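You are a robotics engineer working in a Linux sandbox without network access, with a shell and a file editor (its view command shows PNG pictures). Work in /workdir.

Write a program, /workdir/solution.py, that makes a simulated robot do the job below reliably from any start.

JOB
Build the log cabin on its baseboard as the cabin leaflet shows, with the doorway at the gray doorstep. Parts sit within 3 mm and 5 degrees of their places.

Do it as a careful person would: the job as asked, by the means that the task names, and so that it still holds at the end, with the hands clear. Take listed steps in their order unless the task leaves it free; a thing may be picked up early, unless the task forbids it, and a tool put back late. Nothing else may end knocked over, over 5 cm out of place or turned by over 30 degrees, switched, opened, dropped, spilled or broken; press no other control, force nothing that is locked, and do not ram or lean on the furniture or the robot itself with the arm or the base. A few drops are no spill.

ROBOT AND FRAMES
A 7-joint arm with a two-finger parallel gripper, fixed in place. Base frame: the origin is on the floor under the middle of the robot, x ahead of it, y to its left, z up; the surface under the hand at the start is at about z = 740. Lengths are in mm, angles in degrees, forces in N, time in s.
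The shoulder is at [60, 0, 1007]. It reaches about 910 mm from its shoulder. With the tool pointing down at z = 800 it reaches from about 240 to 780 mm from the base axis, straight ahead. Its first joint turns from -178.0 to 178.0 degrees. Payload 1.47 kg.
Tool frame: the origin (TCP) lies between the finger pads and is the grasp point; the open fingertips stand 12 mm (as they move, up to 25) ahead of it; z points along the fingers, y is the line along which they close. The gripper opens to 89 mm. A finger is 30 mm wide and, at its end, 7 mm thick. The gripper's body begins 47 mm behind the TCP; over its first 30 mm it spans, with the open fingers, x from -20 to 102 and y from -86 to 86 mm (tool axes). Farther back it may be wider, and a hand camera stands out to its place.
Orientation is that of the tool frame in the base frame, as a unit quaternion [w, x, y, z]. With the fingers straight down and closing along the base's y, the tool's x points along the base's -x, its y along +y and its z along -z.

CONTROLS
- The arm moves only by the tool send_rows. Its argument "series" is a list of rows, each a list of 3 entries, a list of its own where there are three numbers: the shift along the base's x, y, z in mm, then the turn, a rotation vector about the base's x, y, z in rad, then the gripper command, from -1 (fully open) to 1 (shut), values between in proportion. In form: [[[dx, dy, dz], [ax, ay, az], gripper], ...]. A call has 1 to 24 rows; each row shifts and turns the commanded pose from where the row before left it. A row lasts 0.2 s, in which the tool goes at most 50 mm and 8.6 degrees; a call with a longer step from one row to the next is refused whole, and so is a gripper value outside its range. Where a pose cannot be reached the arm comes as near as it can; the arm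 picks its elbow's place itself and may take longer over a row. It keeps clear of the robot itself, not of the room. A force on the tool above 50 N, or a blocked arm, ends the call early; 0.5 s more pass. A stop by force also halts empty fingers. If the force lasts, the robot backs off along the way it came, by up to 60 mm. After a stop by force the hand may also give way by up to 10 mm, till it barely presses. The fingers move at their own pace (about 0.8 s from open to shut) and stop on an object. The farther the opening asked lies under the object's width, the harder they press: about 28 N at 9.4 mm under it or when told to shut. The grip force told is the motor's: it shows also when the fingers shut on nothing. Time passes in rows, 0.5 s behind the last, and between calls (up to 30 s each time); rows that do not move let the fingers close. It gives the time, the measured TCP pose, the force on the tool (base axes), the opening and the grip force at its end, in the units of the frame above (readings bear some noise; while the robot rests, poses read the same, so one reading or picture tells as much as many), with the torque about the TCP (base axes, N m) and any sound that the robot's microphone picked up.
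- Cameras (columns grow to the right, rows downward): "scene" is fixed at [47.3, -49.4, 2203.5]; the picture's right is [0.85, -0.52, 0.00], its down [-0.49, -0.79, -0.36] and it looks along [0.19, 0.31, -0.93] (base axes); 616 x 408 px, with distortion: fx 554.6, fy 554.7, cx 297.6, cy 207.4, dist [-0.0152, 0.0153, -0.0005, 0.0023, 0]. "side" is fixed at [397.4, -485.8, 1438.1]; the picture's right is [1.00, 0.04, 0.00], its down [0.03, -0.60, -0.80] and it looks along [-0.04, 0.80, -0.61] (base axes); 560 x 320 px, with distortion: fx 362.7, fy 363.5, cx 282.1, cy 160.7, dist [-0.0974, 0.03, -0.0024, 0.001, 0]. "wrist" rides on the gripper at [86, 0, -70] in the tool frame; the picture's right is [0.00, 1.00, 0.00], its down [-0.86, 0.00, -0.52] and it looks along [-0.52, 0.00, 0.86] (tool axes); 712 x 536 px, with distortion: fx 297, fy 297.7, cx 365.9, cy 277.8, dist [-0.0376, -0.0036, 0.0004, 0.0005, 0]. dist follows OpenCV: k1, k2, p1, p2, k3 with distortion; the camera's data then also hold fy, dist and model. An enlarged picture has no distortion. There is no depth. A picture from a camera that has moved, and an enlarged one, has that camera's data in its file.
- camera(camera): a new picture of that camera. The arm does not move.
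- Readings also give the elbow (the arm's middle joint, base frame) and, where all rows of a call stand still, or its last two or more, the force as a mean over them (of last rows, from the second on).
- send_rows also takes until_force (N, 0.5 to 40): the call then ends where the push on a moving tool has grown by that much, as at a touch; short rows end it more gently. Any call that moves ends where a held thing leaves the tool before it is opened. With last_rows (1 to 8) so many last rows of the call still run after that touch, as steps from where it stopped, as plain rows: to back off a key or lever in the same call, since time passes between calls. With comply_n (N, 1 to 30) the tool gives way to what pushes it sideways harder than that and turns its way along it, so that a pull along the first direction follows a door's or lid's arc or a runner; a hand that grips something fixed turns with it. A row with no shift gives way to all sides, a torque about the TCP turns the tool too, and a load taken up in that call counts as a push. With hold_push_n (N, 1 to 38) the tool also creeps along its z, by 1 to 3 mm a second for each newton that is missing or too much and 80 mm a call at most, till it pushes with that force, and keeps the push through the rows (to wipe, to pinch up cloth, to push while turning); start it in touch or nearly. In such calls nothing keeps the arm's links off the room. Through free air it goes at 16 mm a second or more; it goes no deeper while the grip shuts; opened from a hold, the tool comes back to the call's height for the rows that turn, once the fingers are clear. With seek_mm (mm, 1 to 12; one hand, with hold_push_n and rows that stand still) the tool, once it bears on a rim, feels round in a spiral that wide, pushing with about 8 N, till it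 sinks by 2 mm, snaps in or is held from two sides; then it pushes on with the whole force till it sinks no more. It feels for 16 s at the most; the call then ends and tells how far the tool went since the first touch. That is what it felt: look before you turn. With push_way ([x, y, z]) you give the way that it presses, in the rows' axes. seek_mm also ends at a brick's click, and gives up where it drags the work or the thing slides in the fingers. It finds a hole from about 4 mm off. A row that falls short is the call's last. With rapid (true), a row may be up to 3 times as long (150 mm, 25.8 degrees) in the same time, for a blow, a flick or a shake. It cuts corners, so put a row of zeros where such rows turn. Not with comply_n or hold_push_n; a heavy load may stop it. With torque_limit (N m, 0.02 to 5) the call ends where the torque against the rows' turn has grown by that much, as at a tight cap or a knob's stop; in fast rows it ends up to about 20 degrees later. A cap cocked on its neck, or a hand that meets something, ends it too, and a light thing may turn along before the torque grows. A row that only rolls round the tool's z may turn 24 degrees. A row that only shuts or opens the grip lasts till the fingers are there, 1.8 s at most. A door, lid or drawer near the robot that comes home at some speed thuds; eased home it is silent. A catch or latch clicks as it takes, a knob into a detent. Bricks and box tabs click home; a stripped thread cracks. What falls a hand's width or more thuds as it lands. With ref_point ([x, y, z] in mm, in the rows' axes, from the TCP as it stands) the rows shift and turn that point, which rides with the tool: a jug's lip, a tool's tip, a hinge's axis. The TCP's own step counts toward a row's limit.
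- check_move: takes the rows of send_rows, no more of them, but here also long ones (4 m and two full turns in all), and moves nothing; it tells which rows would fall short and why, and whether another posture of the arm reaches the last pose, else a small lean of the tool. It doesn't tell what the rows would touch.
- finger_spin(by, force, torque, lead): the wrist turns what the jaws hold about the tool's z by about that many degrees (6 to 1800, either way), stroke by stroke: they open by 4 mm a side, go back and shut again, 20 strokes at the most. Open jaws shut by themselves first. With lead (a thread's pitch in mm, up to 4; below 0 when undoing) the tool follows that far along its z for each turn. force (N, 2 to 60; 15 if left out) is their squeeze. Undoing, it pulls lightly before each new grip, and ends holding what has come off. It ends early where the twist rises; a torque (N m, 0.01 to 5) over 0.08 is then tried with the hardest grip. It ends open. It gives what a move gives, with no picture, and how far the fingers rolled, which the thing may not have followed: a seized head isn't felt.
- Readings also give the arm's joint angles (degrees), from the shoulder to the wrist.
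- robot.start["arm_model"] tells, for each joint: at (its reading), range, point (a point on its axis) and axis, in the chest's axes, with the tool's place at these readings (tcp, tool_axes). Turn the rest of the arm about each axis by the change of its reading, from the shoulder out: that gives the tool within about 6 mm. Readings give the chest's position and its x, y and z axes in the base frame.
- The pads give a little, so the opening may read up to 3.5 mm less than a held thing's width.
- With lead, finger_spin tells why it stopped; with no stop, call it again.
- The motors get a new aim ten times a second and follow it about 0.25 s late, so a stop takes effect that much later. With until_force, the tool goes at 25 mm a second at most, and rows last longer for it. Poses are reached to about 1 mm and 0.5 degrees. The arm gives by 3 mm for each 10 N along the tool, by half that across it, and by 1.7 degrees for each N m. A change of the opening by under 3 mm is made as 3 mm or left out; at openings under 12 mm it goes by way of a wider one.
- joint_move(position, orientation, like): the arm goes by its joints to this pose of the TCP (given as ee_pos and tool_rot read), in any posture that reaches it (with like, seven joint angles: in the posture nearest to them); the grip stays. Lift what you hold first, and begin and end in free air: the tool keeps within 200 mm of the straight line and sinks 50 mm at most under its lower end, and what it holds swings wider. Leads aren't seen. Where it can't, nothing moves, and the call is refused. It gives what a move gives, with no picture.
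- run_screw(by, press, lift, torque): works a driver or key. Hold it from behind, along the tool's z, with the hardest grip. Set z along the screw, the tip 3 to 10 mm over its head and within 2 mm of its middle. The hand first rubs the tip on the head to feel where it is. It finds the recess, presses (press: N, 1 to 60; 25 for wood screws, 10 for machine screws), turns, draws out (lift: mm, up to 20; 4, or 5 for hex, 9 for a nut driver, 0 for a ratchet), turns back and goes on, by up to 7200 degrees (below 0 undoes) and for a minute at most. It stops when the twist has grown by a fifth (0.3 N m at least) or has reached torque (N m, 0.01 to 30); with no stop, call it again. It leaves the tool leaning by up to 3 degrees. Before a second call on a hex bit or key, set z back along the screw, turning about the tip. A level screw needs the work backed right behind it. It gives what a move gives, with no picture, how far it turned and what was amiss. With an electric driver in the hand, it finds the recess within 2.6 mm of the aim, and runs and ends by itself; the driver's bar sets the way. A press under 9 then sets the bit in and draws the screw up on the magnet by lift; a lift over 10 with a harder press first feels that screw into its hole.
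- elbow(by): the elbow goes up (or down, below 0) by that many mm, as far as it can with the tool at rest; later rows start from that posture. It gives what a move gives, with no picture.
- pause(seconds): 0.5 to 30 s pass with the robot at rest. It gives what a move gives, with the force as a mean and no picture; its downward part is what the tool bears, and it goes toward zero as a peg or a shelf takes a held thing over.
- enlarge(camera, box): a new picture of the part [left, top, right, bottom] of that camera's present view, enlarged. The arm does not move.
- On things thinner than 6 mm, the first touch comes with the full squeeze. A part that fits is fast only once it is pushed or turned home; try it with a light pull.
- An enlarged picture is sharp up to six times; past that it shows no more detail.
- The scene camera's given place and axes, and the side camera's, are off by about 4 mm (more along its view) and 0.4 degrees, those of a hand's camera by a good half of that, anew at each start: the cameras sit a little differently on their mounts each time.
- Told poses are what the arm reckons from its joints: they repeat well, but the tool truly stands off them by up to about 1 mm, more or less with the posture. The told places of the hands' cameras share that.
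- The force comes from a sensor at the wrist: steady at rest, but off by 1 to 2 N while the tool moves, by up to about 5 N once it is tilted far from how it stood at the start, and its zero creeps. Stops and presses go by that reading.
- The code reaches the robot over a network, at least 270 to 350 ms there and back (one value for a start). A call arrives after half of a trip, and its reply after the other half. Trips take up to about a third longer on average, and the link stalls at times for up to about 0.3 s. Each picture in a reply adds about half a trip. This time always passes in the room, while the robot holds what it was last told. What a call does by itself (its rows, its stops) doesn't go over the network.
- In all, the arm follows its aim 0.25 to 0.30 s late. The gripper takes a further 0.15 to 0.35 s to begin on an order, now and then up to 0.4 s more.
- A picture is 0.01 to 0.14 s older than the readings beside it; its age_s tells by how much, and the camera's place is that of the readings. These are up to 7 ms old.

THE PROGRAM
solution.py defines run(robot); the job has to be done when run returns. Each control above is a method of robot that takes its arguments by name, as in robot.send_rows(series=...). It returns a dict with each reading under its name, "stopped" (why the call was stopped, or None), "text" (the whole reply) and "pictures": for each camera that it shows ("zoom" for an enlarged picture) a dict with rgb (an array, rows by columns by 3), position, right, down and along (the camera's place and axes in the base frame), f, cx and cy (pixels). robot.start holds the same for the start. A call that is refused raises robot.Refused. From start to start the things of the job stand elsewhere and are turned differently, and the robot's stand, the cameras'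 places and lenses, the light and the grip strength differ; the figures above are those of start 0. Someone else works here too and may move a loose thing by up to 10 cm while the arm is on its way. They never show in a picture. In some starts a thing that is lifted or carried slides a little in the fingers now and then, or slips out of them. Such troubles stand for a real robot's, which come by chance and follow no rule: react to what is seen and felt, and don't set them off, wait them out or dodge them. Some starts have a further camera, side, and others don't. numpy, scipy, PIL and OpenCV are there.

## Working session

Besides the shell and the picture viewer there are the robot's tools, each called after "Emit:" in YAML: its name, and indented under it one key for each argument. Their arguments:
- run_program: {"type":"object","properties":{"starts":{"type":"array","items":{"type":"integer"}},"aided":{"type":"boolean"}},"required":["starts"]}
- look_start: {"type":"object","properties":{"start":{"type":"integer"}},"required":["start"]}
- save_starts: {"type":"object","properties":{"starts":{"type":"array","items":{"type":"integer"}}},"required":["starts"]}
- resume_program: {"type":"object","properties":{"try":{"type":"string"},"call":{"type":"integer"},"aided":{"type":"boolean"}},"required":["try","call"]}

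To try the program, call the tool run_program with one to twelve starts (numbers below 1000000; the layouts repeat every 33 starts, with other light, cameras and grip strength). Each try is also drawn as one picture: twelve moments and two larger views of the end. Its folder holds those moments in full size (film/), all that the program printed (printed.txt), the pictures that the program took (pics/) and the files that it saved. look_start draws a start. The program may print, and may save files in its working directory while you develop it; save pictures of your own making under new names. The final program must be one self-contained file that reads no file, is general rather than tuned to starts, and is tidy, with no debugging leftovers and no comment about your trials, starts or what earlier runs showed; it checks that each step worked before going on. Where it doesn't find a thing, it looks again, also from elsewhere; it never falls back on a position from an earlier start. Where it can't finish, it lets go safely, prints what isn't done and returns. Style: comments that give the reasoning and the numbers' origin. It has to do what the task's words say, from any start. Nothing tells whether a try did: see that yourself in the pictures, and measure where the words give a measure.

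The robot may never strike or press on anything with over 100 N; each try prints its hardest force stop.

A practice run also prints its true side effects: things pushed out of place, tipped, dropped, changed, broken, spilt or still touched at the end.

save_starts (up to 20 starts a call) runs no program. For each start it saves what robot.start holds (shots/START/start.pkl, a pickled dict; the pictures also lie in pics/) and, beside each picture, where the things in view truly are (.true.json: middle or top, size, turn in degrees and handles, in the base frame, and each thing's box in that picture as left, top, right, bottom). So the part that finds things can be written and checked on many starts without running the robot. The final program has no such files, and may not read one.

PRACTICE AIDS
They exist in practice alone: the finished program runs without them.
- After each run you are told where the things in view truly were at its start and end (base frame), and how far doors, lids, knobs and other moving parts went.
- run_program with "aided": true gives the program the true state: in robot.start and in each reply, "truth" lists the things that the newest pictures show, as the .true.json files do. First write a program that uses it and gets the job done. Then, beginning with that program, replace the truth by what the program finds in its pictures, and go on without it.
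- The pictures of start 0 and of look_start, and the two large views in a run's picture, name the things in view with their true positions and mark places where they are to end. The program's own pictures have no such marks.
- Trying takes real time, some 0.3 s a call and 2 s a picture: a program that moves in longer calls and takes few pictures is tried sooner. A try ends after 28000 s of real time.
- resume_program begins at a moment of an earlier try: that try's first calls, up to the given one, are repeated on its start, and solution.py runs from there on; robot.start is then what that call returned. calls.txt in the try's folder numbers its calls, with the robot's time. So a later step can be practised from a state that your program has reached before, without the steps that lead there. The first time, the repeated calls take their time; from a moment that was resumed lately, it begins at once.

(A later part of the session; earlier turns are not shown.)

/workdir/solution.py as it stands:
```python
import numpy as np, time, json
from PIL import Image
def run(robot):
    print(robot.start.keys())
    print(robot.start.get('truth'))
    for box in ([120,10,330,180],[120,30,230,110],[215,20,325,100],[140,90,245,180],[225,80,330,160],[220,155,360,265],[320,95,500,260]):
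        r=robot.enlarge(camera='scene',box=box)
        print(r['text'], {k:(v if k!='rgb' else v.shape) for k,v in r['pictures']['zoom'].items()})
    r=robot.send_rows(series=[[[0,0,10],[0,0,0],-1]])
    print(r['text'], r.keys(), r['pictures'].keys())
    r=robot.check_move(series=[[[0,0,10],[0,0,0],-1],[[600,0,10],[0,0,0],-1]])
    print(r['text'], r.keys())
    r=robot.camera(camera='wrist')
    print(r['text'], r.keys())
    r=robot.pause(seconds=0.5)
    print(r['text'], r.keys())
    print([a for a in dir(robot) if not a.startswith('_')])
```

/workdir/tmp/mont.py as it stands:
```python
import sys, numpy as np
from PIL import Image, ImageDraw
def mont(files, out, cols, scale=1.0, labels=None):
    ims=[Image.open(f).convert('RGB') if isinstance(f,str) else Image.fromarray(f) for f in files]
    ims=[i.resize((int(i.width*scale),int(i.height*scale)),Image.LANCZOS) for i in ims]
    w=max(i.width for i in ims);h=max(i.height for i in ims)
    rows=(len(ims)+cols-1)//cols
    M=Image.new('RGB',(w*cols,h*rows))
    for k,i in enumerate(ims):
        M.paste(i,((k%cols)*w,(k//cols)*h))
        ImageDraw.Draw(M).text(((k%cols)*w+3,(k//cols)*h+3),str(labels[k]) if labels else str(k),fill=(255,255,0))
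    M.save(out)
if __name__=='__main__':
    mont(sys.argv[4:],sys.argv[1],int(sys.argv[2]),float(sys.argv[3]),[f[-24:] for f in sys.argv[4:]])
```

View /workdir/tmp/a.png

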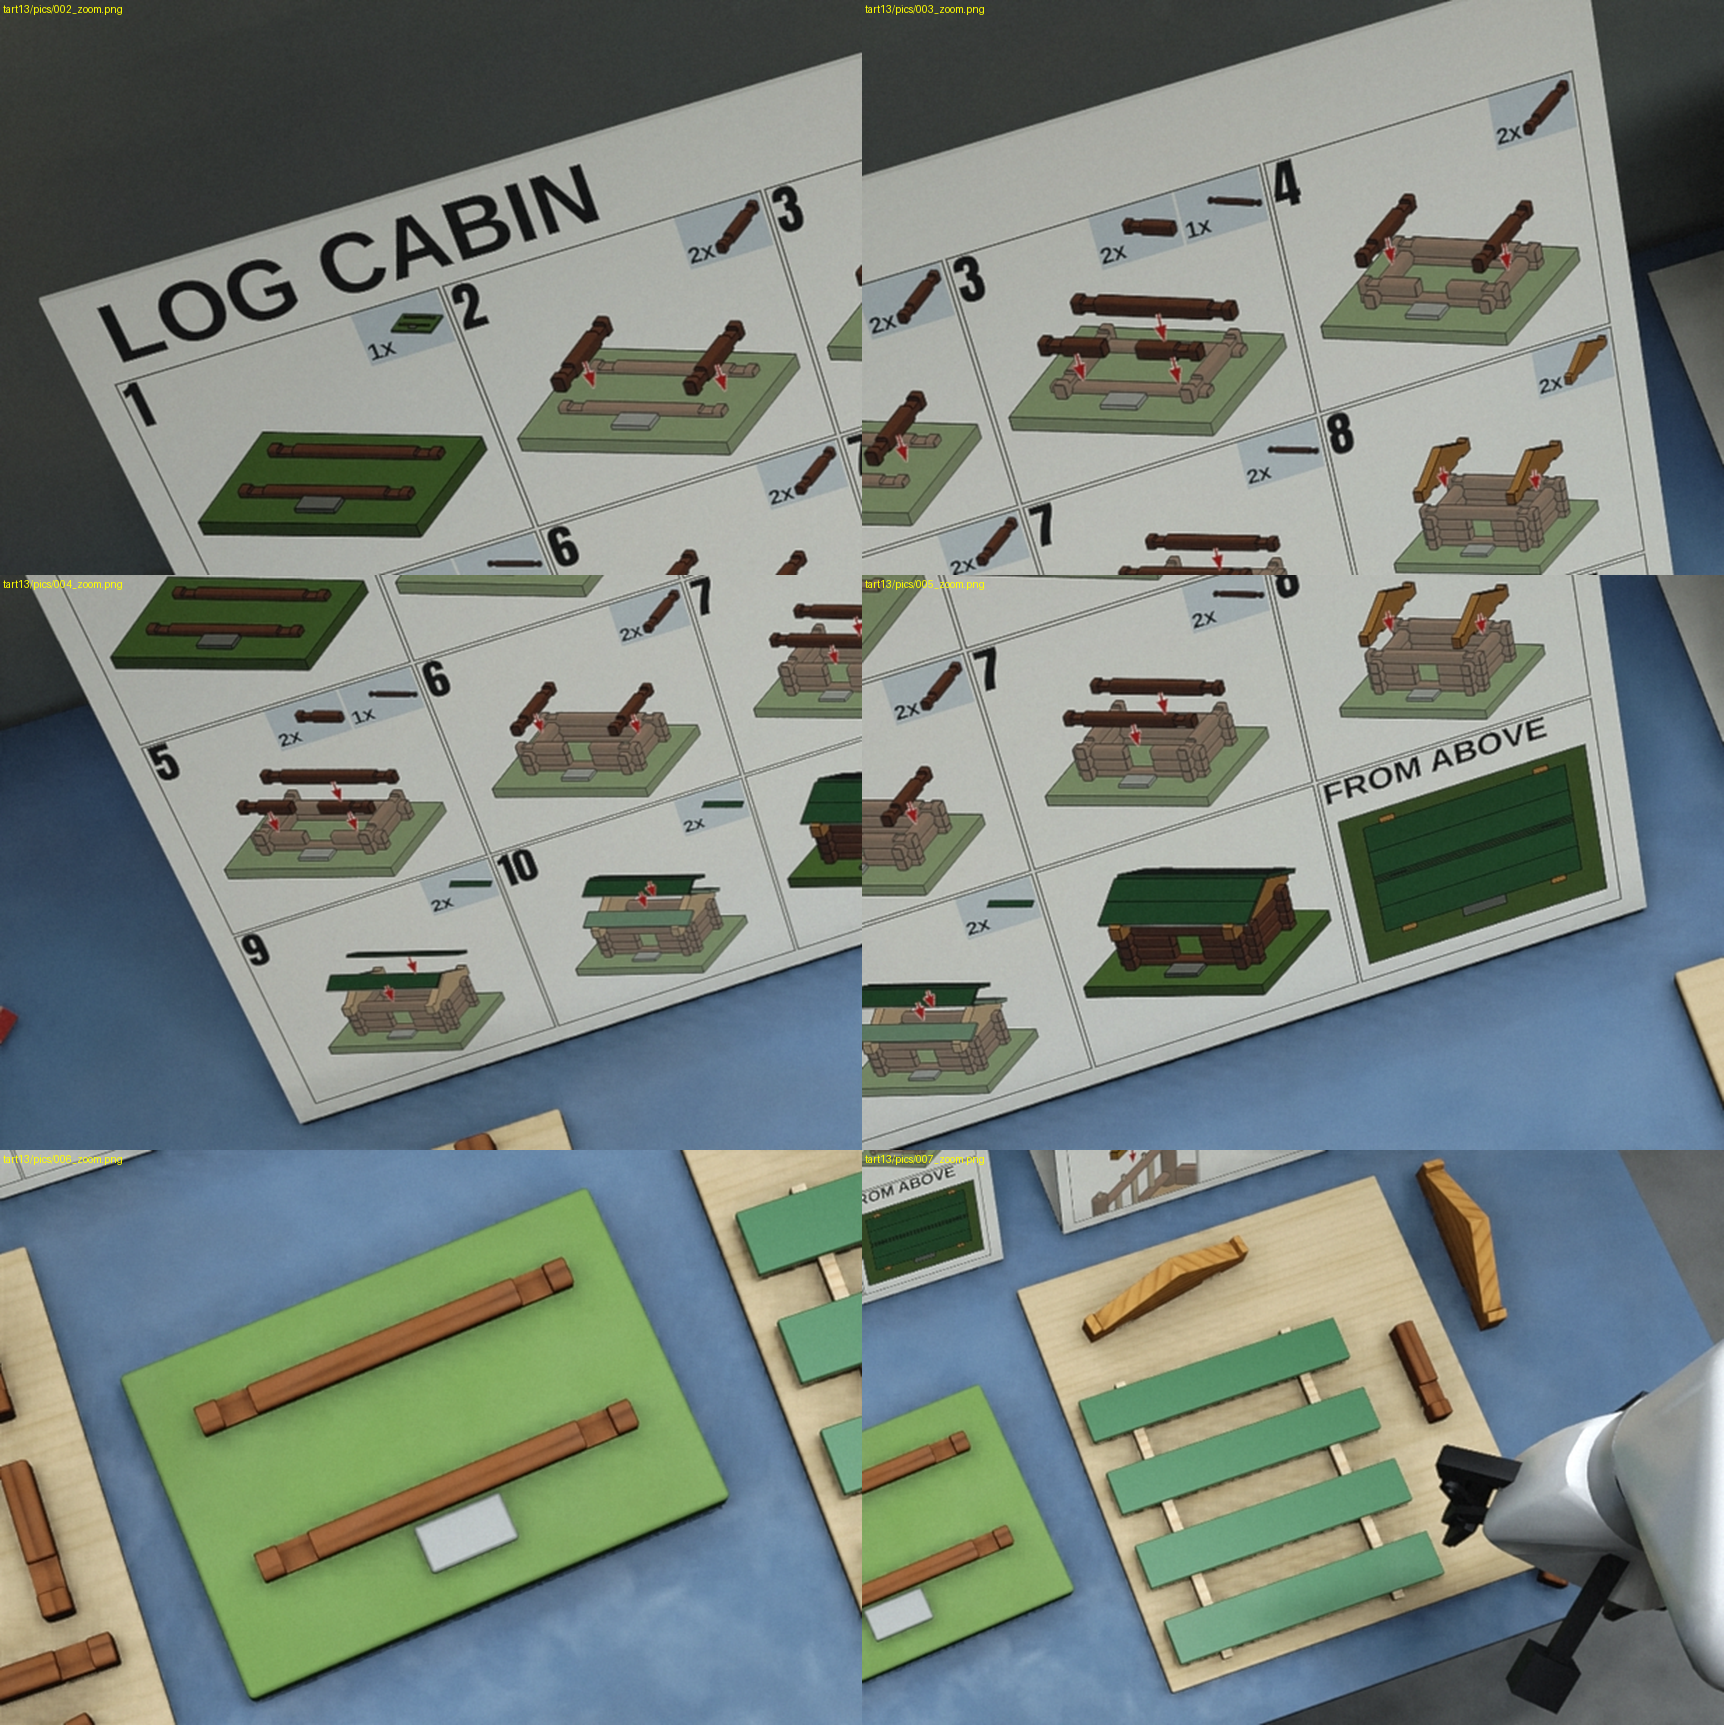

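```bash
cd /workdir; pip list 2>/dev/null | head -40; which gcc g++ cc; mkdir -p dev; cat > dev/xlib.py <<'E'
import numpy as np, time, json, math, pickle
from scipy.spatial.transform import Rotation as Rot
from PIL import Image
np.set_printoptions(precision=2,suppress=True,linewidth=200)
def quat_R(q): return Rot.from_quat([q[1],q[2],q[3],q[0]]).as_matrix()
def rv(v): return Rot.from_rotvec(v).as_matrix()
def down(yaw,pitch=0,roll=0):
    """tool x toward yaw; pitch>0: camera up (fingers point toward +x side); roll about tool x"""
    a=math.radians(yaw)
    R=np.array([[math.cos(a),math.sin(a),0],[math.sin(a),-math.cos(a),0],[0,0,-1]])
    return R@rv([math.radians(roll),0,0])@rv([0,math.radians(pitch),0])
def gcmd(mm): return float(np.clip(1-2*mm/89.,-1,1))
class X:
    def __init__(s,robot):
        s.r=robot; s.st=robot.start; s.g=-1
    @property
    def p(s): return np.array(s.st['ee_pos'],float)
    @property
    def R(s): return quat_R(s.st['tool_rot'])
    def rows(s,rows,**k):
        for i in range(0,len(rows),24):
            s.st=s.r.send_rows(series=rows[i:i+24],**k)
            if s.st['stopped']: print('STOP',s.st['stopped']); break
        return s.st
    def go(s,p,R=None,v=45,w=8,**k):
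        R=s.R if R is None else R
        d=np.array(p,float)-s.p; a=Rot.from_matrix(R@s.R.T).as_rotvec()
        n=max(1,int(math.ceil(max(np.linalg.norm(d)/v,np.degrees(np.linalg.norm(a))/w))))
        return s.rows([[(d/n).tolist(),(a/n).tolist(),s.g]]*n,**k)
    def grip(s,mm):
        s.g=gcmd(mm); return s.rows([[[0,0,0],[0,0,0],s.g]])
    def info(s,t=''):
        print(t,s.st['clock'],s.p,s.st['tool_rot'],'F',s.st['contact_force'],'op',s.st['opening'],s.st['grip_force'],'J',s.st['joint angles'])
    def cam(s,c='wrist'): return s.r.camera(camera=c)['pictures'][c]
    def zoom(s,box,c='wrist'): return s.r.enlarge(camera=c,box=[int(b) for b in box])['pictures']['zoom']
def proj(pic,P):
    d=np.atleast_2d(P)-pic['position']; z=d@pic['along']
    return np.c_[pic['cx']+pic['f']*(d@pic['right'])/z,pic['cy']+pic['f']*(d@pic['down'])/z]
def zoom_on(x,pic,P,r,c='wrist'):
    u=proj(pic,P)[0]; k=r*pic['f']/((np.array(P)-pic['position'])@pic['along'])
    h,w=pic['rgb'].shape[:2]
    return x.zoom([max(0,u[0]-k),max(0,u[1]-k*h/w),min(w,u[0]+k),min(h,u[1]+k*h/w)],c)
CAM=np.array([86,0,-70.]); CAL=np.array([-.52,0,.854])
def view(x,P,yaw,pitch,dist):
    R=down(yaw,pitch); p=np.array(P)-R@CAL*dist-R@CAM
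    return p,R
E
cat > dev/e1.py <<'E'
def run(robot):
    x=X(robot)
    x.go([453,6,1000],down(120)); x.info()
    x.go([480,150,1000],down(60)); x.info()
    # leaflet
    for P,yaw in (([400,620,850],45),):
        x.go([330,480,1000],down(45,40)); x.info()
        pic=x.cam()
        for b in ([150,60,370,225],[340,60,560,225],[150,200,370,365],[340,200,560,365],[150,330,370,495],[340,330,560,495]): x.zoom(b)
    # baseboard from four sides
    for yaw,pitch in ((49,31),(49,-10),(139,31),(139,-10),(-41,-10)):
        P=[337,376,765]
        p,R=view(x,P,yaw,pitch,230); 
        x.go(p+[0,0,30],R); x.go(p,R); x.info('bb'); print(p)
        pic=x.cam(); zoom_on(x,pic,P,150)
        a=math.radians(-41)
        for sx in (-76,76):
            zoom_on(x,pic,np.array(P)+sx*np.array([math.cos(a),math.sin(a),0]),75)
    for o in (89,60,40,30,20,10,0):
        x.grip(o); x.info('grip %d'%o); x.cam()
E
cat dev/xlib.py dev/e1.py > solution.py
```

```text
which: no gcc in (/usr/local/sbin:/usr/local/bin:/usr/sbin:/usr/bin:/sbin:/bin)
which: no g++ in (/usr/local/sbin:/usr/local/bin:/usr/sbin:/usr/bin:/sbin:/bin)
which: no cc in (/usr/local/sbin:/usr/local/bin:/usr/sbin:/usr/bin:/sbin:/bin)
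```

Emit:
run_program:
  starts: [13]

```text
start 13: the program ran to its end; ended at 61 s after 54 calls; force stops 0; side effects: none; picture: runs/004_start13/film.png
truly, at the start (base frame, mm): cabin baseboard middle [337.0, 376.0, 755.0], turned -41.0 degrees; end wall log middle [-48.0, 498.0, 747.0], turned -48.0 degrees; end wall log middle [80.0, 436.0, 759.0], turned -45.0 degrees; doorway log middle [212.0, 516.0, 759.0], turned 45.0 degrees; doorway log middle [283.0, 587.0, 759.0], turned 45.0 degrees; long wall log middle [95.0, 612.0, 759.0], turned -45.0 degrees; end wall log middle [8.0, 571.0, 759.0], turned -45.0 degrees; end wall log middle [101.0, 484.0, 759.0], turned 144.0 degrees; doorway log middle [568.0, -67.0, 747.0], turned 6.0 degrees; doorway log middle [633.0, 74.0, 759.0], turned 45.0 degrees; long wall log middle [127.0, 643.0, 759.0], turned -45.0 degrees; end wall log middle [40.0, 603.0, 759.0], turned -45.0 degrees; end wall log middle [144.0, 500.0, 759.0], turned -45.0 degrees; long wall log middle [159.0, 675.0, 759.0], turned -45.0 degrees; long wall log middle [191.0, 707.0, 759.0], turned -45.0 degrees; cabin gable middle [610.0, 268.0, 775.0], turned 146.0 degrees
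truly, at the end (base frame, mm): cabin baseboard middle [337.0, 376.0, 755.0], turned -41.0 degrees; end wall log middle [-48.0, 498.0, 747.0], turned -48.0 degrees; end wall log middle [80.0, 436.0, 759.0], turned -45.0 degrees; doorway log middle [212.0, 516.0, 759.0], turned 45.0 degrees; doorway log middle [283.0, 587.0, 759.0], turned 45.0 degrees; long wall log middle [95.0, 612.0, 759.0], turned -45.0 degrees; end wall log middle [8.0, 571.0, 759.0], turned -45.0 degrees; end wall log middle [101.0, 484.0, 759.0], turned 144.0 degrees; doorway log middle [568.0, -67.0, 747.0], turned 6.0 degrees; doorway log middle [633.0, 74.0, 759.0], turned 45.0 degrees; long wall log middle [127.0, 643.0, 759.0], turned -45.0 degrees; end wall log middle [40.0, 603.0, 759.0], turned -45.0 degrees; end wall log middle [144.0, 500.0, 759.0], turned -45.0 degrees; long wall log middle [159.0, 675.0, 759.0], turned -45.0 degrees; long wall log middle [191.0, 707.0, 759.0], turned -45.0 degrees; cabin gable middle [610.0, 268.0, 775.0], turned 146.0 degrees
 2.4 [453.1   5.2 999.6] [0.0, 0.501, 0.866, -0.001] F [0.0, 0.1, -0.1] op 88.7 0.0 J [68.1, -31.9, -56.0, 126.4, -27.1, 74.6, -95.7]
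 5.0 [ 480.6  151.  1000.5] [0.003, 0.865, 0.502, 0.001] F [-0.2, 0.0, 0.0] op 88.7 0.1 J [69.6, -8.3, -47.2, 117.5, -6.8, 68.3, -34.9]
 8.6 [330.6 480.  999. ] [-0.135, 0.868, 0.358, 0.317] F [-0.3, -0.2, 0.3] op 88.7 0.1 J [67.3, -5.0, -7.1, 132.8, -38.6, 16.1, 49.1]
bb 16.5 [313.3 349.4 890.4] [-0.107, 0.877, 0.401, 0.24] F [-0.3, -0.1, -0.1] op 88.7 0.1 J [66.2, -13.2, -17.5, 157.0, -35.9, 6.2, 33.7]
[313.18 348.6  890.67]
bb 22.0 [373.1 417.6 884.1] [0.036, 0.907, 0.412, -0.08] F [0.1, 0.1, 0.1] op 88.7 0.1 J [77.9, 25.0, -29.4, 99.9, 13.0, 68.9, -5.0]
[373.11 417.54 883.66]
bb 29.1 [364.8 352.1 890. ] [-0.25, 0.336, 0.904, 0.091] F [-0.1, -0.2, -0.1] op 88.7 0.1 J [56.2, 10.7, -20.9, 120.2, 37.9, 64.1, -125.2]
[364.4  352.18 890.67]
bb 34.6 [295.2 411.9 883.3] [0.082, 0.349, 0.933, -0.03] F [-0.1, 0.1, -0.4] op 88.7 0.0 J [80.3, 8.8, -16.6, 121.0, -9.0, 53.3, -69.7]
[295.46 412.11 883.66]
bb 43.5 [378.9 340.1 883. ] [-0.032, 0.934, -0.346, -0.081] F [-0.2, -0.1, -0.3] op 88.7 0.0 J [75.0, 7.2, -32.8, 124.2, 17.6, 52.1, 71.8]
[378.54 339.89 883.66]
grip 89 47.0 [378.6 340.  883.3] [-0.033, 0.934, -0.346, -0.081] F [-0.2, -0.1, -0.1] op 88.7 0.1 J [75.0, 7.1, -32.8, 124.3, 17.6, 52.0, 71.9]
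grip 60 49.3 [378.6 340.  883.3] [-0.033, 0.934, -0.346, -0.081] F [-0.2, -0.2, 0.0] op 59.9 0.1 J [75.0, 7.1, -32.8, 124.3, 17.6, 52.0, 71.9]
grip 40 51.6 [378.6 340.  883.3] [-0.033, 0.934, -0.346, -0.081] F [-0.2, -0.1, 0.1] op 40.0 0.1 J [75.0, 7.1, -32.8, 124.3, 17.6, 52.0, 71.9]
grip 30 53.7 [378.6 340.  883.3] [-0.033, 0.934, -0.346, -0.081] F [-0.2, -0.1, 0.0] op 30.1 0.0 J [75.0, 7.1, -32.8, 124.3, 17.6, 52.0, 71.9]
grip 20 55.7 [378.6 340.  883.3] [-0.033, 0.934, -0.346, -0.081] F [-0.2, -0.2, 0.0] op 20.0 0.1 J [75.0, 7.1, -32.8, 124.3, 17.6, 52.0, 71.9]
grip 10 57.9 [378.6 340.  883.3] [-0.033, 0.934, -0.346, -0.081] F [-0.3, -0.1, 0.1] op 10.1 0.0 J [75.0, 7.1, -32.8, 124.3, 17.6, 52.0, 71.9]
grip 0 59.9 [378.6 340.  883.3] [-0.033, 0.934, -0.346, -0.081] F [-0.2, -0.1, 0.0] op 0.0 21.9 J [75.0, 7.1, -32.8, 124.3, 17.6, 52.0, 71.9]
```

```bash
cd /workdir; ls runs/004_start13/pics/*.png | xargs -n1 basename | tr '\n' ' '; ls runs/004_start13/film; python3 tmp/mont.py tmp/a.png 3 0.9 runs/004_start13/pics/0{06,07,08,09,10,11}_zoom.png
```

```text
000_scene.png 000_side.png 000_wrist.png 005_wrist.png 006_zoom.png 007_zoom.png 008_zoom.png 009_zoom.png 010_zoom.png 011_zoom.png 015_wrist.png 016_zoom.png 017_zoom.png 018_zoom.png 022_wrist.png 023_zoom.png 024_zoom.png 025_zoom.png 029_wrist.png 030_zoom.png 031_zoom.png 032_zoom.png 036_wrist.png 037_zoom.png 038_zoom.png 039_zoom.png 043_wrist.png 044_zoom.png 045_zoom.png 046_zoom.png 048_wrist.png 051_wrist.png 053_wrist.png 055_wrist.png 058_wrist.png 060_wrist.png 062_wrist.png 00_0s.png
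01_9s.png
02_15s.png
03_15s.png
04_21s.png
05_28s.png
06_33s.png
07_42s.png
08_49s.png
09_49s.png
10_56s.png
11_61s.png
```

View /workdir/runs/004_start13/film.png

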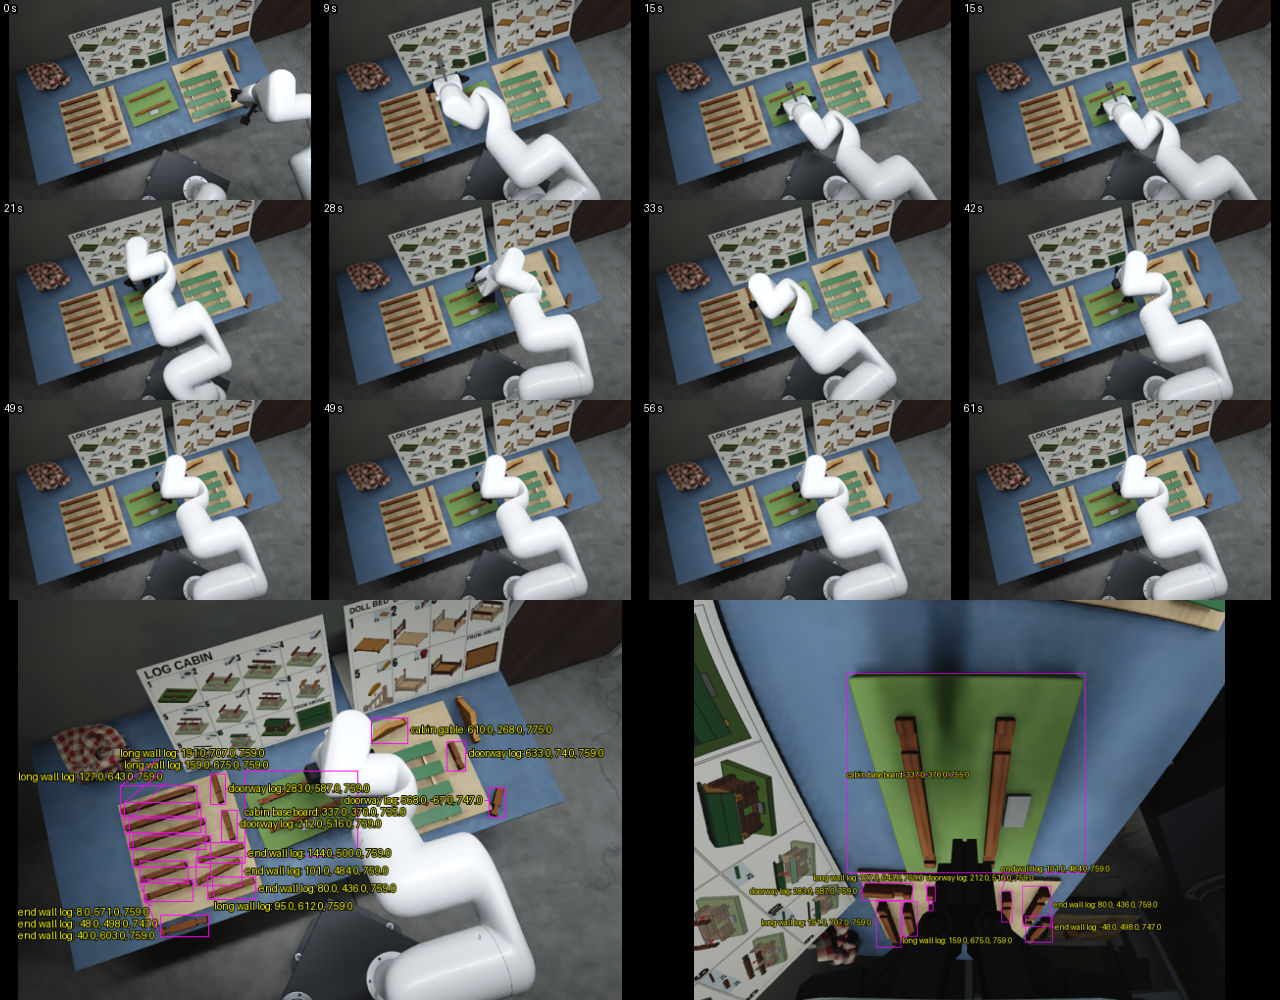

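View /workdir/tmp/a.png

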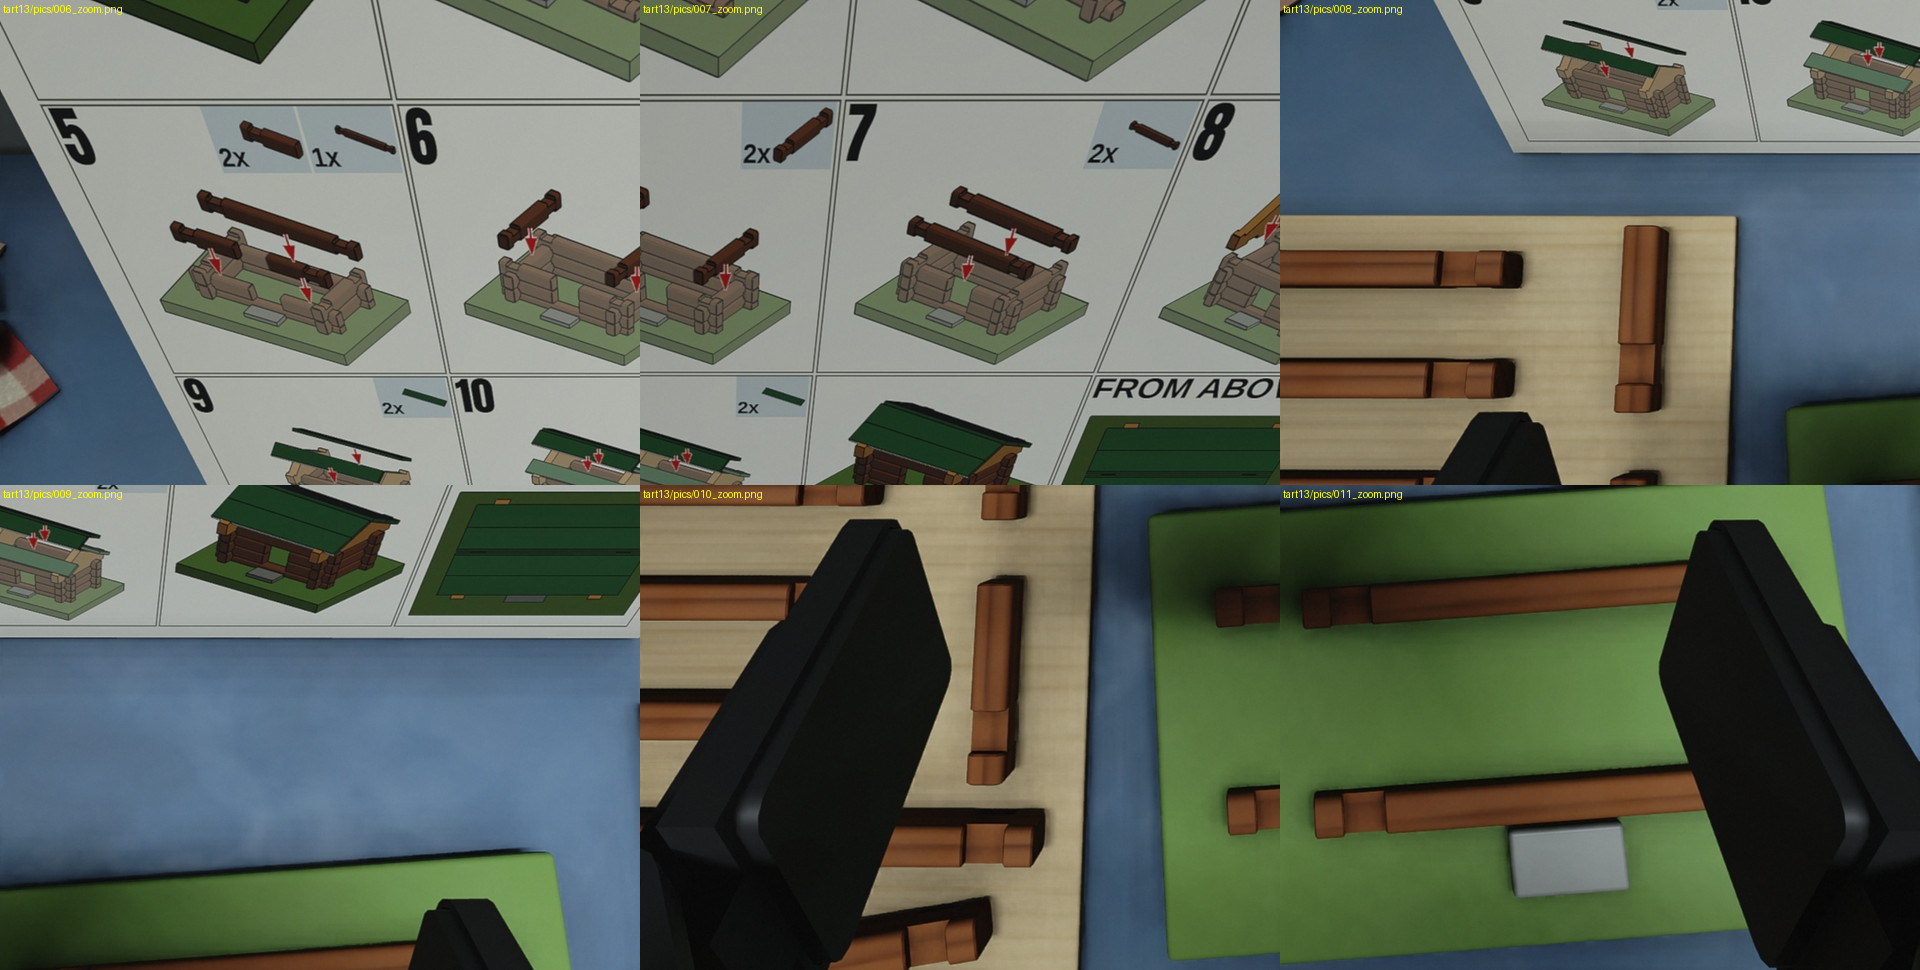

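```bash
cd /workdir; python3 tmp/mont.py tmp/b.png 3 0.85 runs/004_start13/pics/0{16,17,24,31,37,45}_zoom.png runs/004_start13/pics/0{48,55,58}_wrist.png
```

```text
(no output)
```

View /workdir/tmp/b.png

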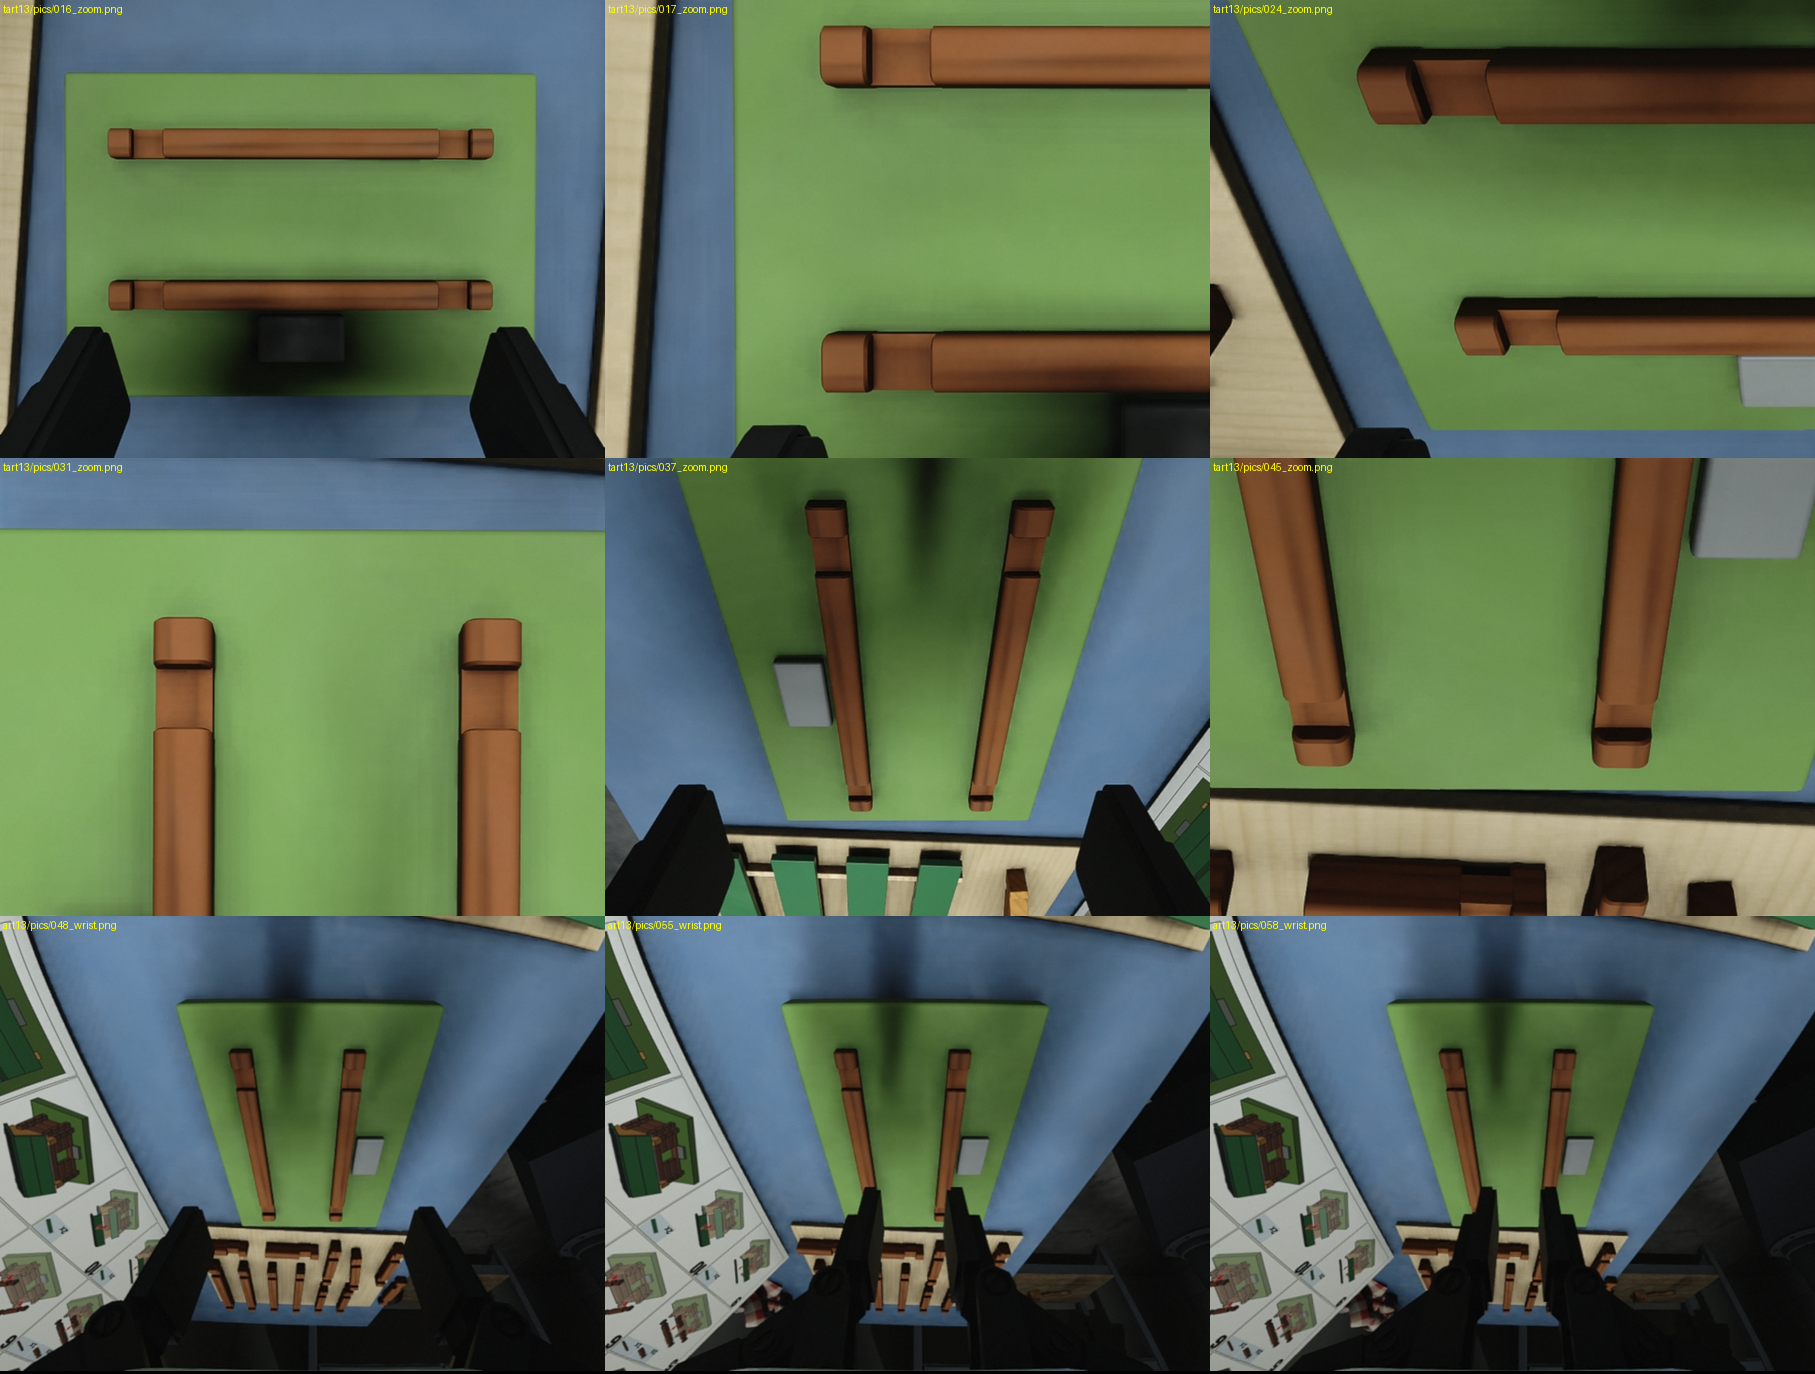

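```bash
cd /workdir; cat > dev/e2.py <<'E'
def run(robot):
    x=X(robot)
    x.go([453,6,1000],down(120))
    x.go([480,150,1000],down(60))
    def look(P,yaw,pitch,dist,rs,t):
        p,R=view(x,P,yaw,pitch,dist)
        x.go([p[0],p[1],max(p[2],x.p[2])],R); x.go(p,R); x.info(t)
        pic=x.cam()
        for r in rs: zoom_on(x,pic,P,r)
    look([568,-67,747],96,31,190,[55],'sidelog')
    look([568,-67,747],6,-10,190,[55],'sidelog end')
    look([633,74,759],45,-15,190,[30],'log end')
    look([610,268,775],56,-15,230,[85],'gable side')
    look([610,268,775],56,31,230,[85],'gable top')
    look([610,268,775],-34,0,230,[85],'gable end')
    look([470,150,765],45,31,300,[170],'slats top')
    look([470,150,765],45,-15,300,[170],'slats')
    look([470,150,765],-45,-15,300,[170],'slats')
    x.go([400,450,1000],down(45,55))
    pic=x.cam()
    for b in ([300,200,440,305],[400,200,560,320],[180,200,320,305],[80,200,220,305]): x.zoom(b)
    # gripper profile
    s=robot.start['pictures']['side']; print(s['position'])
    d=s['position']-np.array([400,300,950.]); yaw=math.degrees(math.atan2(d[1],d[0])); print(yaw,d)
    yaw=(yaw+45)%180-45
    for y in (yaw,yaw+90 if yaw<45 else yaw-90):
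        x.go([400,300,950],down(y))
        for o in (89,20):
            x.grip(o); x.info('prof'); pic=x.cam('side'); zoom_on(x,pic,x.p+[0,0,90],200,'side')
    x.grip(0)
    for nm,P in (('table',[230,250,740]),('board',[620,160,749]),('base',[337,376,757])):
        x.go([P[0],P[1],850],down(45)); x.go([P[0],P[1],P[2]+35],down(45)); 
        x.rows([[[0,0,-2],[0,0,0],1]]*15,until_force=3); x.info(nm); print(x.st['text'][:300])
        x.go([P[0],P[1],850],down(45))
E
cat dev/xlib.py dev/e2.py > solution.py
```

```text
(no output)
```

Emit:
run_program:
  starts: [13]

```text
start 13: the program ran to its end; ended at 102 s after 71 calls; force stops 0; side effects: none; picture: runs/005_start13/film.png
truly, at the start (base frame, mm): cabin baseboard middle [337.0, 376.0, 755.0], turned -41.0 degrees; end wall log middle [-48.0, 498.0, 747.0], turned -48.0 degrees; end wall log middle [80.0, 436.0, 759.0], turned -45.0 degrees; doorway log middle [212.0, 516.0, 759.0], turned 45.0 degrees; doorway log middle [283.0, 587.0, 759.0], turned 45.0 degrees; long wall log middle [95.0, 612.0, 759.0], turned -45.0 degrees; end wall log middle [8.0, 571.0, 759.0], turned -45.0 degrees; end wall log middle [101.0, 484.0, 759.0], turned 144.0 degrees; doorway log middle [568.0, -67.0, 747.0], turned 6.0 degrees; doorway log middle [633.0, 74.0, 759.0], turned 45.0 degrees; long wall log middle [127.0, 643.0, 759.0], turned -45.0 degrees; end wall log middle [40.0, 603.0, 759.0], turned -45.0 degrees; end wall log middle [144.0, 500.0, 759.0], turned -45.0 degrees; long wall log middle [159.0, 675.0, 759.0], turned -45.0 degrees; long wall log middle [191.0, 707.0, 759.0], turned -45.0 degrees; cabin gable middle [610.0, 268.0, 775.0], turned 146.0 degrees
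truly, at the end (base frame, mm): cabin baseboard middle [337.0, 376.0, 755.0], turned -41.0 degrees; end wall log middle [-48.0, 498.0, 747.0], turned -48.0 degrees; end wall log middle [80.0, 436.0, 759.0], turned -45.0 degrees; doorway log middle [212.0, 516.0, 759.0], turned 45.0 degrees; doorway log middle [283.0, 587.0, 759.0], turned 45.0 degrees; long wall log middle [95.0, 612.0, 759.0], turned -45.0 degrees; end wall log middle [8.0, 571.0, 759.0], turned -45.0 degrees; end wall log middle [101.0, 484.0, 759.0], turned 144.0 degrees; doorway log middle [568.0, -67.0, 747.0], turned 6.0 degrees; doorway log middle [633.0, 74.0, 759.0], turned 45.0 degrees; long wall log middle [127.0, 643.0, 759.0], turned -45.0 degrees; end wall log middle [40.0, 603.0, 759.0], turned -45.0 degrees; end wall log middle [144.0, 500.0, 759.0], turned -45.0 degrees; long wall log middle [159.0, 675.0, 759.0], turned -45.0 degrees; long wall log middle [191.0, 707.0, 759.0], turned -45.0 degrees; cabin gable middle [610.0, 268.0, 775.0], turned 146.0 degrees
0.916, -0.379, -0.122] F [-0.3, -0.3, 0.0] op 88.7 0.0 J [56.0, 28.7, -63.7, 102.0, 35.0, 80.5, 26.6]
[-532.4  481.9 1927.6]
168.96093677926007 [-932.4  181.9  977.6]
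prof 64.8 [400.9 299.7 948.7] [0.001, 0.995, -0.095, 0.001] F [0.0, -0.1, 0.0] op 88.7 0.2 J [77.6, -2.3, -35.8, 122.1, -1.7, 59.8, 53.6]
prof 68.0 [400.9 299.7 948.7] [0.001, 0.995, -0.095, 0.001] F [0.0, 0.0, 0.0] op 20.0 0.1 J [77.6, -2.3, -35.8, 122.1, -1.7, 59.8, 53.6]
prof 74.6 [399.8 299.4 949.9] [0.001, 0.774, 0.634, -0.001] F [0.0, -0.1, 0.0] op 88.7 0.1 J [75.8, -2.4, -33.9, 122.0, -1.7, 60.1, -35.9]
prof 77.8 [399.8 299.4 949.9] [0.001, 0.774, 0.634, -0.001] F [-0.1, -0.1, 0.0] op 19.6 0.1 J [75.8, -2.4, -33.9, 122.0, -1.7, 60.1, -35.9]
STOP stopped in row 8: the force on the tool changed by as much as was asked; the commanded pose now lies on the row's line, as far along as the tool got
table 86.3 [230.1 250.1 764.4] [0.0, 0.924, 0.383, -0.001] F [0.2, -0.1, 0.3] op 0.0 22.8 J [79.0, -4.5, -24.5, 163.0, -5.0, 21.2, 14.2]
clock: 86.3
ee_pos: [230.1, 250.1, 764.4]
tool_rot: [0.0, 0.924, 0.383, -0.001]
contact_force: [0.2, -0.1, 0.3]
ft_torque: [0.04, 0.0, 0.0]
opening: 0.0
grip_force: 22.8
joint angles: [79.0, -4.5, -24.5, 163.0, -5.0, 21.2, 14.2]
elbow: [85.8, 20.1, 1303.1]
joints allow a turn about the tool's z of: 
STOP stopped in row 3: the force on the tool changed by as much as was asked; the commanded pose now lies on the row's line, as far along as the tool got
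board 93.1 [620.5 158.3 787.1] [0.001, 0.924, 0.383, 0.0] F [-1.1, -0.5, 2.5] op 0.0 23.1 J [44.2, 39.8, -33.5, 99.3, 27.5, 49.4, -46.4]
clock: 93.1
ee_pos: [620.5, 158.3, 787.1]
tool_rot: [0.001, 0.924, 0.383, 0.0]
contact_force: [-1.1, -0.5, 2.5]
ft_torque: [0.03, 0.02, 0.01]
opening: 0.0
grip_force: 23.1
joint angles: [44.2, 39.8, -33.5, 99.3, 27.5, 49.4, -46.4]
elbow: [238.9, 132.9, 1204.0]
joints allow a turn about the tool's z 
STOP stopped in row 5: the force on the tool changed by as much as was asked; the commanded pose now lies on the row's line, as far along as the tool got
base 100.5 [336.5 376.1 785.4] [-0.002, 0.924, 0.382, -0.002] F [-0.1, 0.0, 0.0] op 0.0 22.8 J [83.5, 19.4, -29.7, 128.7, 17.0, 35.5, -3.7]
clock: 100.5
ee_pos: [336.5, 376.1, 785.4]
tool_rot: [-0.002, 0.924, 0.382, -0.002]
contact_force: [-0.1, 0.0, 0.0]
ft_torque: [-0.01, -0.02, 0.0]
opening: 0.0
grip_force: 22.8
joint angles: [83.5, 19.4, -29.7, 128.7, 17.0, 35.5, -3.7]
elbow: [102.0, 136.9, 1267.9]
joints allow a turn about the tool
```

```bash
cd /workdir; ls runs/005_start13/pics/*.png | xargs -n1 basename | tr '\n' ' '; cut -c1-150 runs/005_start13/printed.txt | head -12; Z=($(ls runs/005_start13/pics/*zoom.png)); python3 tmp/mont.py tmp/a.png 3 0.88 ${Z[@]:0:9};  python3 tmp/mont.py tmp/b.png 3 0.88 ${Z[@]:9:9}
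```

```text
000_scene.png 000_side.png 000_wrist.png 006_wrist.png 008_zoom.png 012_wrist.png 013_zoom.png 017_wrist.png 018_zoom.png 022_wrist.png 023_zoom.png 026_wrist.png 028_zoom.png 032_wrist.png 033_zoom.png 037_wrist.png 038_zoom.png 041_wrist.png 042_zoom.png 046_wrist.png 047_zoom.png 050_wrist.png 051_zoom.png 052_zoom.png 054_zoom.png 055_zoom.png 059_side.png 060_zoom.png 062_side.png 063_zoom.png 067_side.png 068_zoom.png 071_side.png 072_zoom.png sidelog 10.0 [ 571.3 -104.4  832.3] [-0.198, 0.647, 0.715, 0.177] F [-0.3, -0.5, 0.1] op 88.7 0.1 J [18.6, 43.4, -53.2, 97.4, 57.0, 85.9, -149.2]
sidelog end 17.0 [597.2 -63.8 835.4] [0.002, 0.995, 0.054, -0.088] F [0.1, 0.0, -0.1] op 88.7 0.1 J [45.7, 58.3, -73.0, 94.4, 51.1, 80.7, -43.7]
log end 21.2 [658.9  99.8 844.9] [0.05, 0.917, 0.377, -0.116] F [0.1, 0.3, 0.1] op 88.7 0.0 J [47.4, 63.0, -64.3, 69.3, 42.8, 86.4, -55.0]
gable side 26.2 [645.3 286.6 880.5] [0.06, 0.881, 0.454, -0.117] F [0.1, 0.1, -0.1] op 88.7 0.0 J [38.4, 72.3, -53.3, 23.4, 41.1, 105.4, -36.2]
gable top 31.0 [590.  237.8 901.1] [-0.123, 0.851, 0.452, 0.237] F [-0.2, -0.2, -0.1] op 88.7 0.2 J [77.7, 25.6, -62.4, 118.2, 68.7, 41.7, -84.3]
gable end 36.5 [638.4 249.4 901.8] [-0.002, 0.957, -0.29, 0.002] F [0.2, 0.0, 0.0] op 88.7 0.1 J [64.9, 56.7, -70.2, 76.8, 52.9, 81.1, 30.7]
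slats top 42.6 [444.8 125.6 960.7] [-0.102, 0.892, 0.367, 0.245] F [-0.2, -0.2, 0.0] op 88.7 0.1 J [54.6, -37.4, -43.8, 155.1, -18.4, 27.7, -19.0]
slats 47.1 [553.1 231.7 927.2] [0.049, 0.917, 0.378, -0.12] F [0.0, -0.1, -0.3] op 88.7 0.0 J [58.3, 34.8, -42.8, 83.3, 16.3, 84.1, -30.2]
slats 52.8 [551.9  68.6 926.6] [-0.049, 0.916, -0.379, -0.122] F [-0.3, -0.3, 0.0] op 88.7 0.0 J [56.0, 28.7, -63.7, 102.0, 35.0, 80.5, 26.6]
[-532.4  481.9 1927.6]
168.96093677926007 [-932.4  181.9  977.6]
prof 64.8 [400.9 299.7 948.7] [0.001, 0.995, -0.095, 0.001] F [0.0, -0.1, 0.0] op 88.7 0.2 J [77.6, -2.3, -35.8, 122.1, -1.7, 59.8, 53.6]
```

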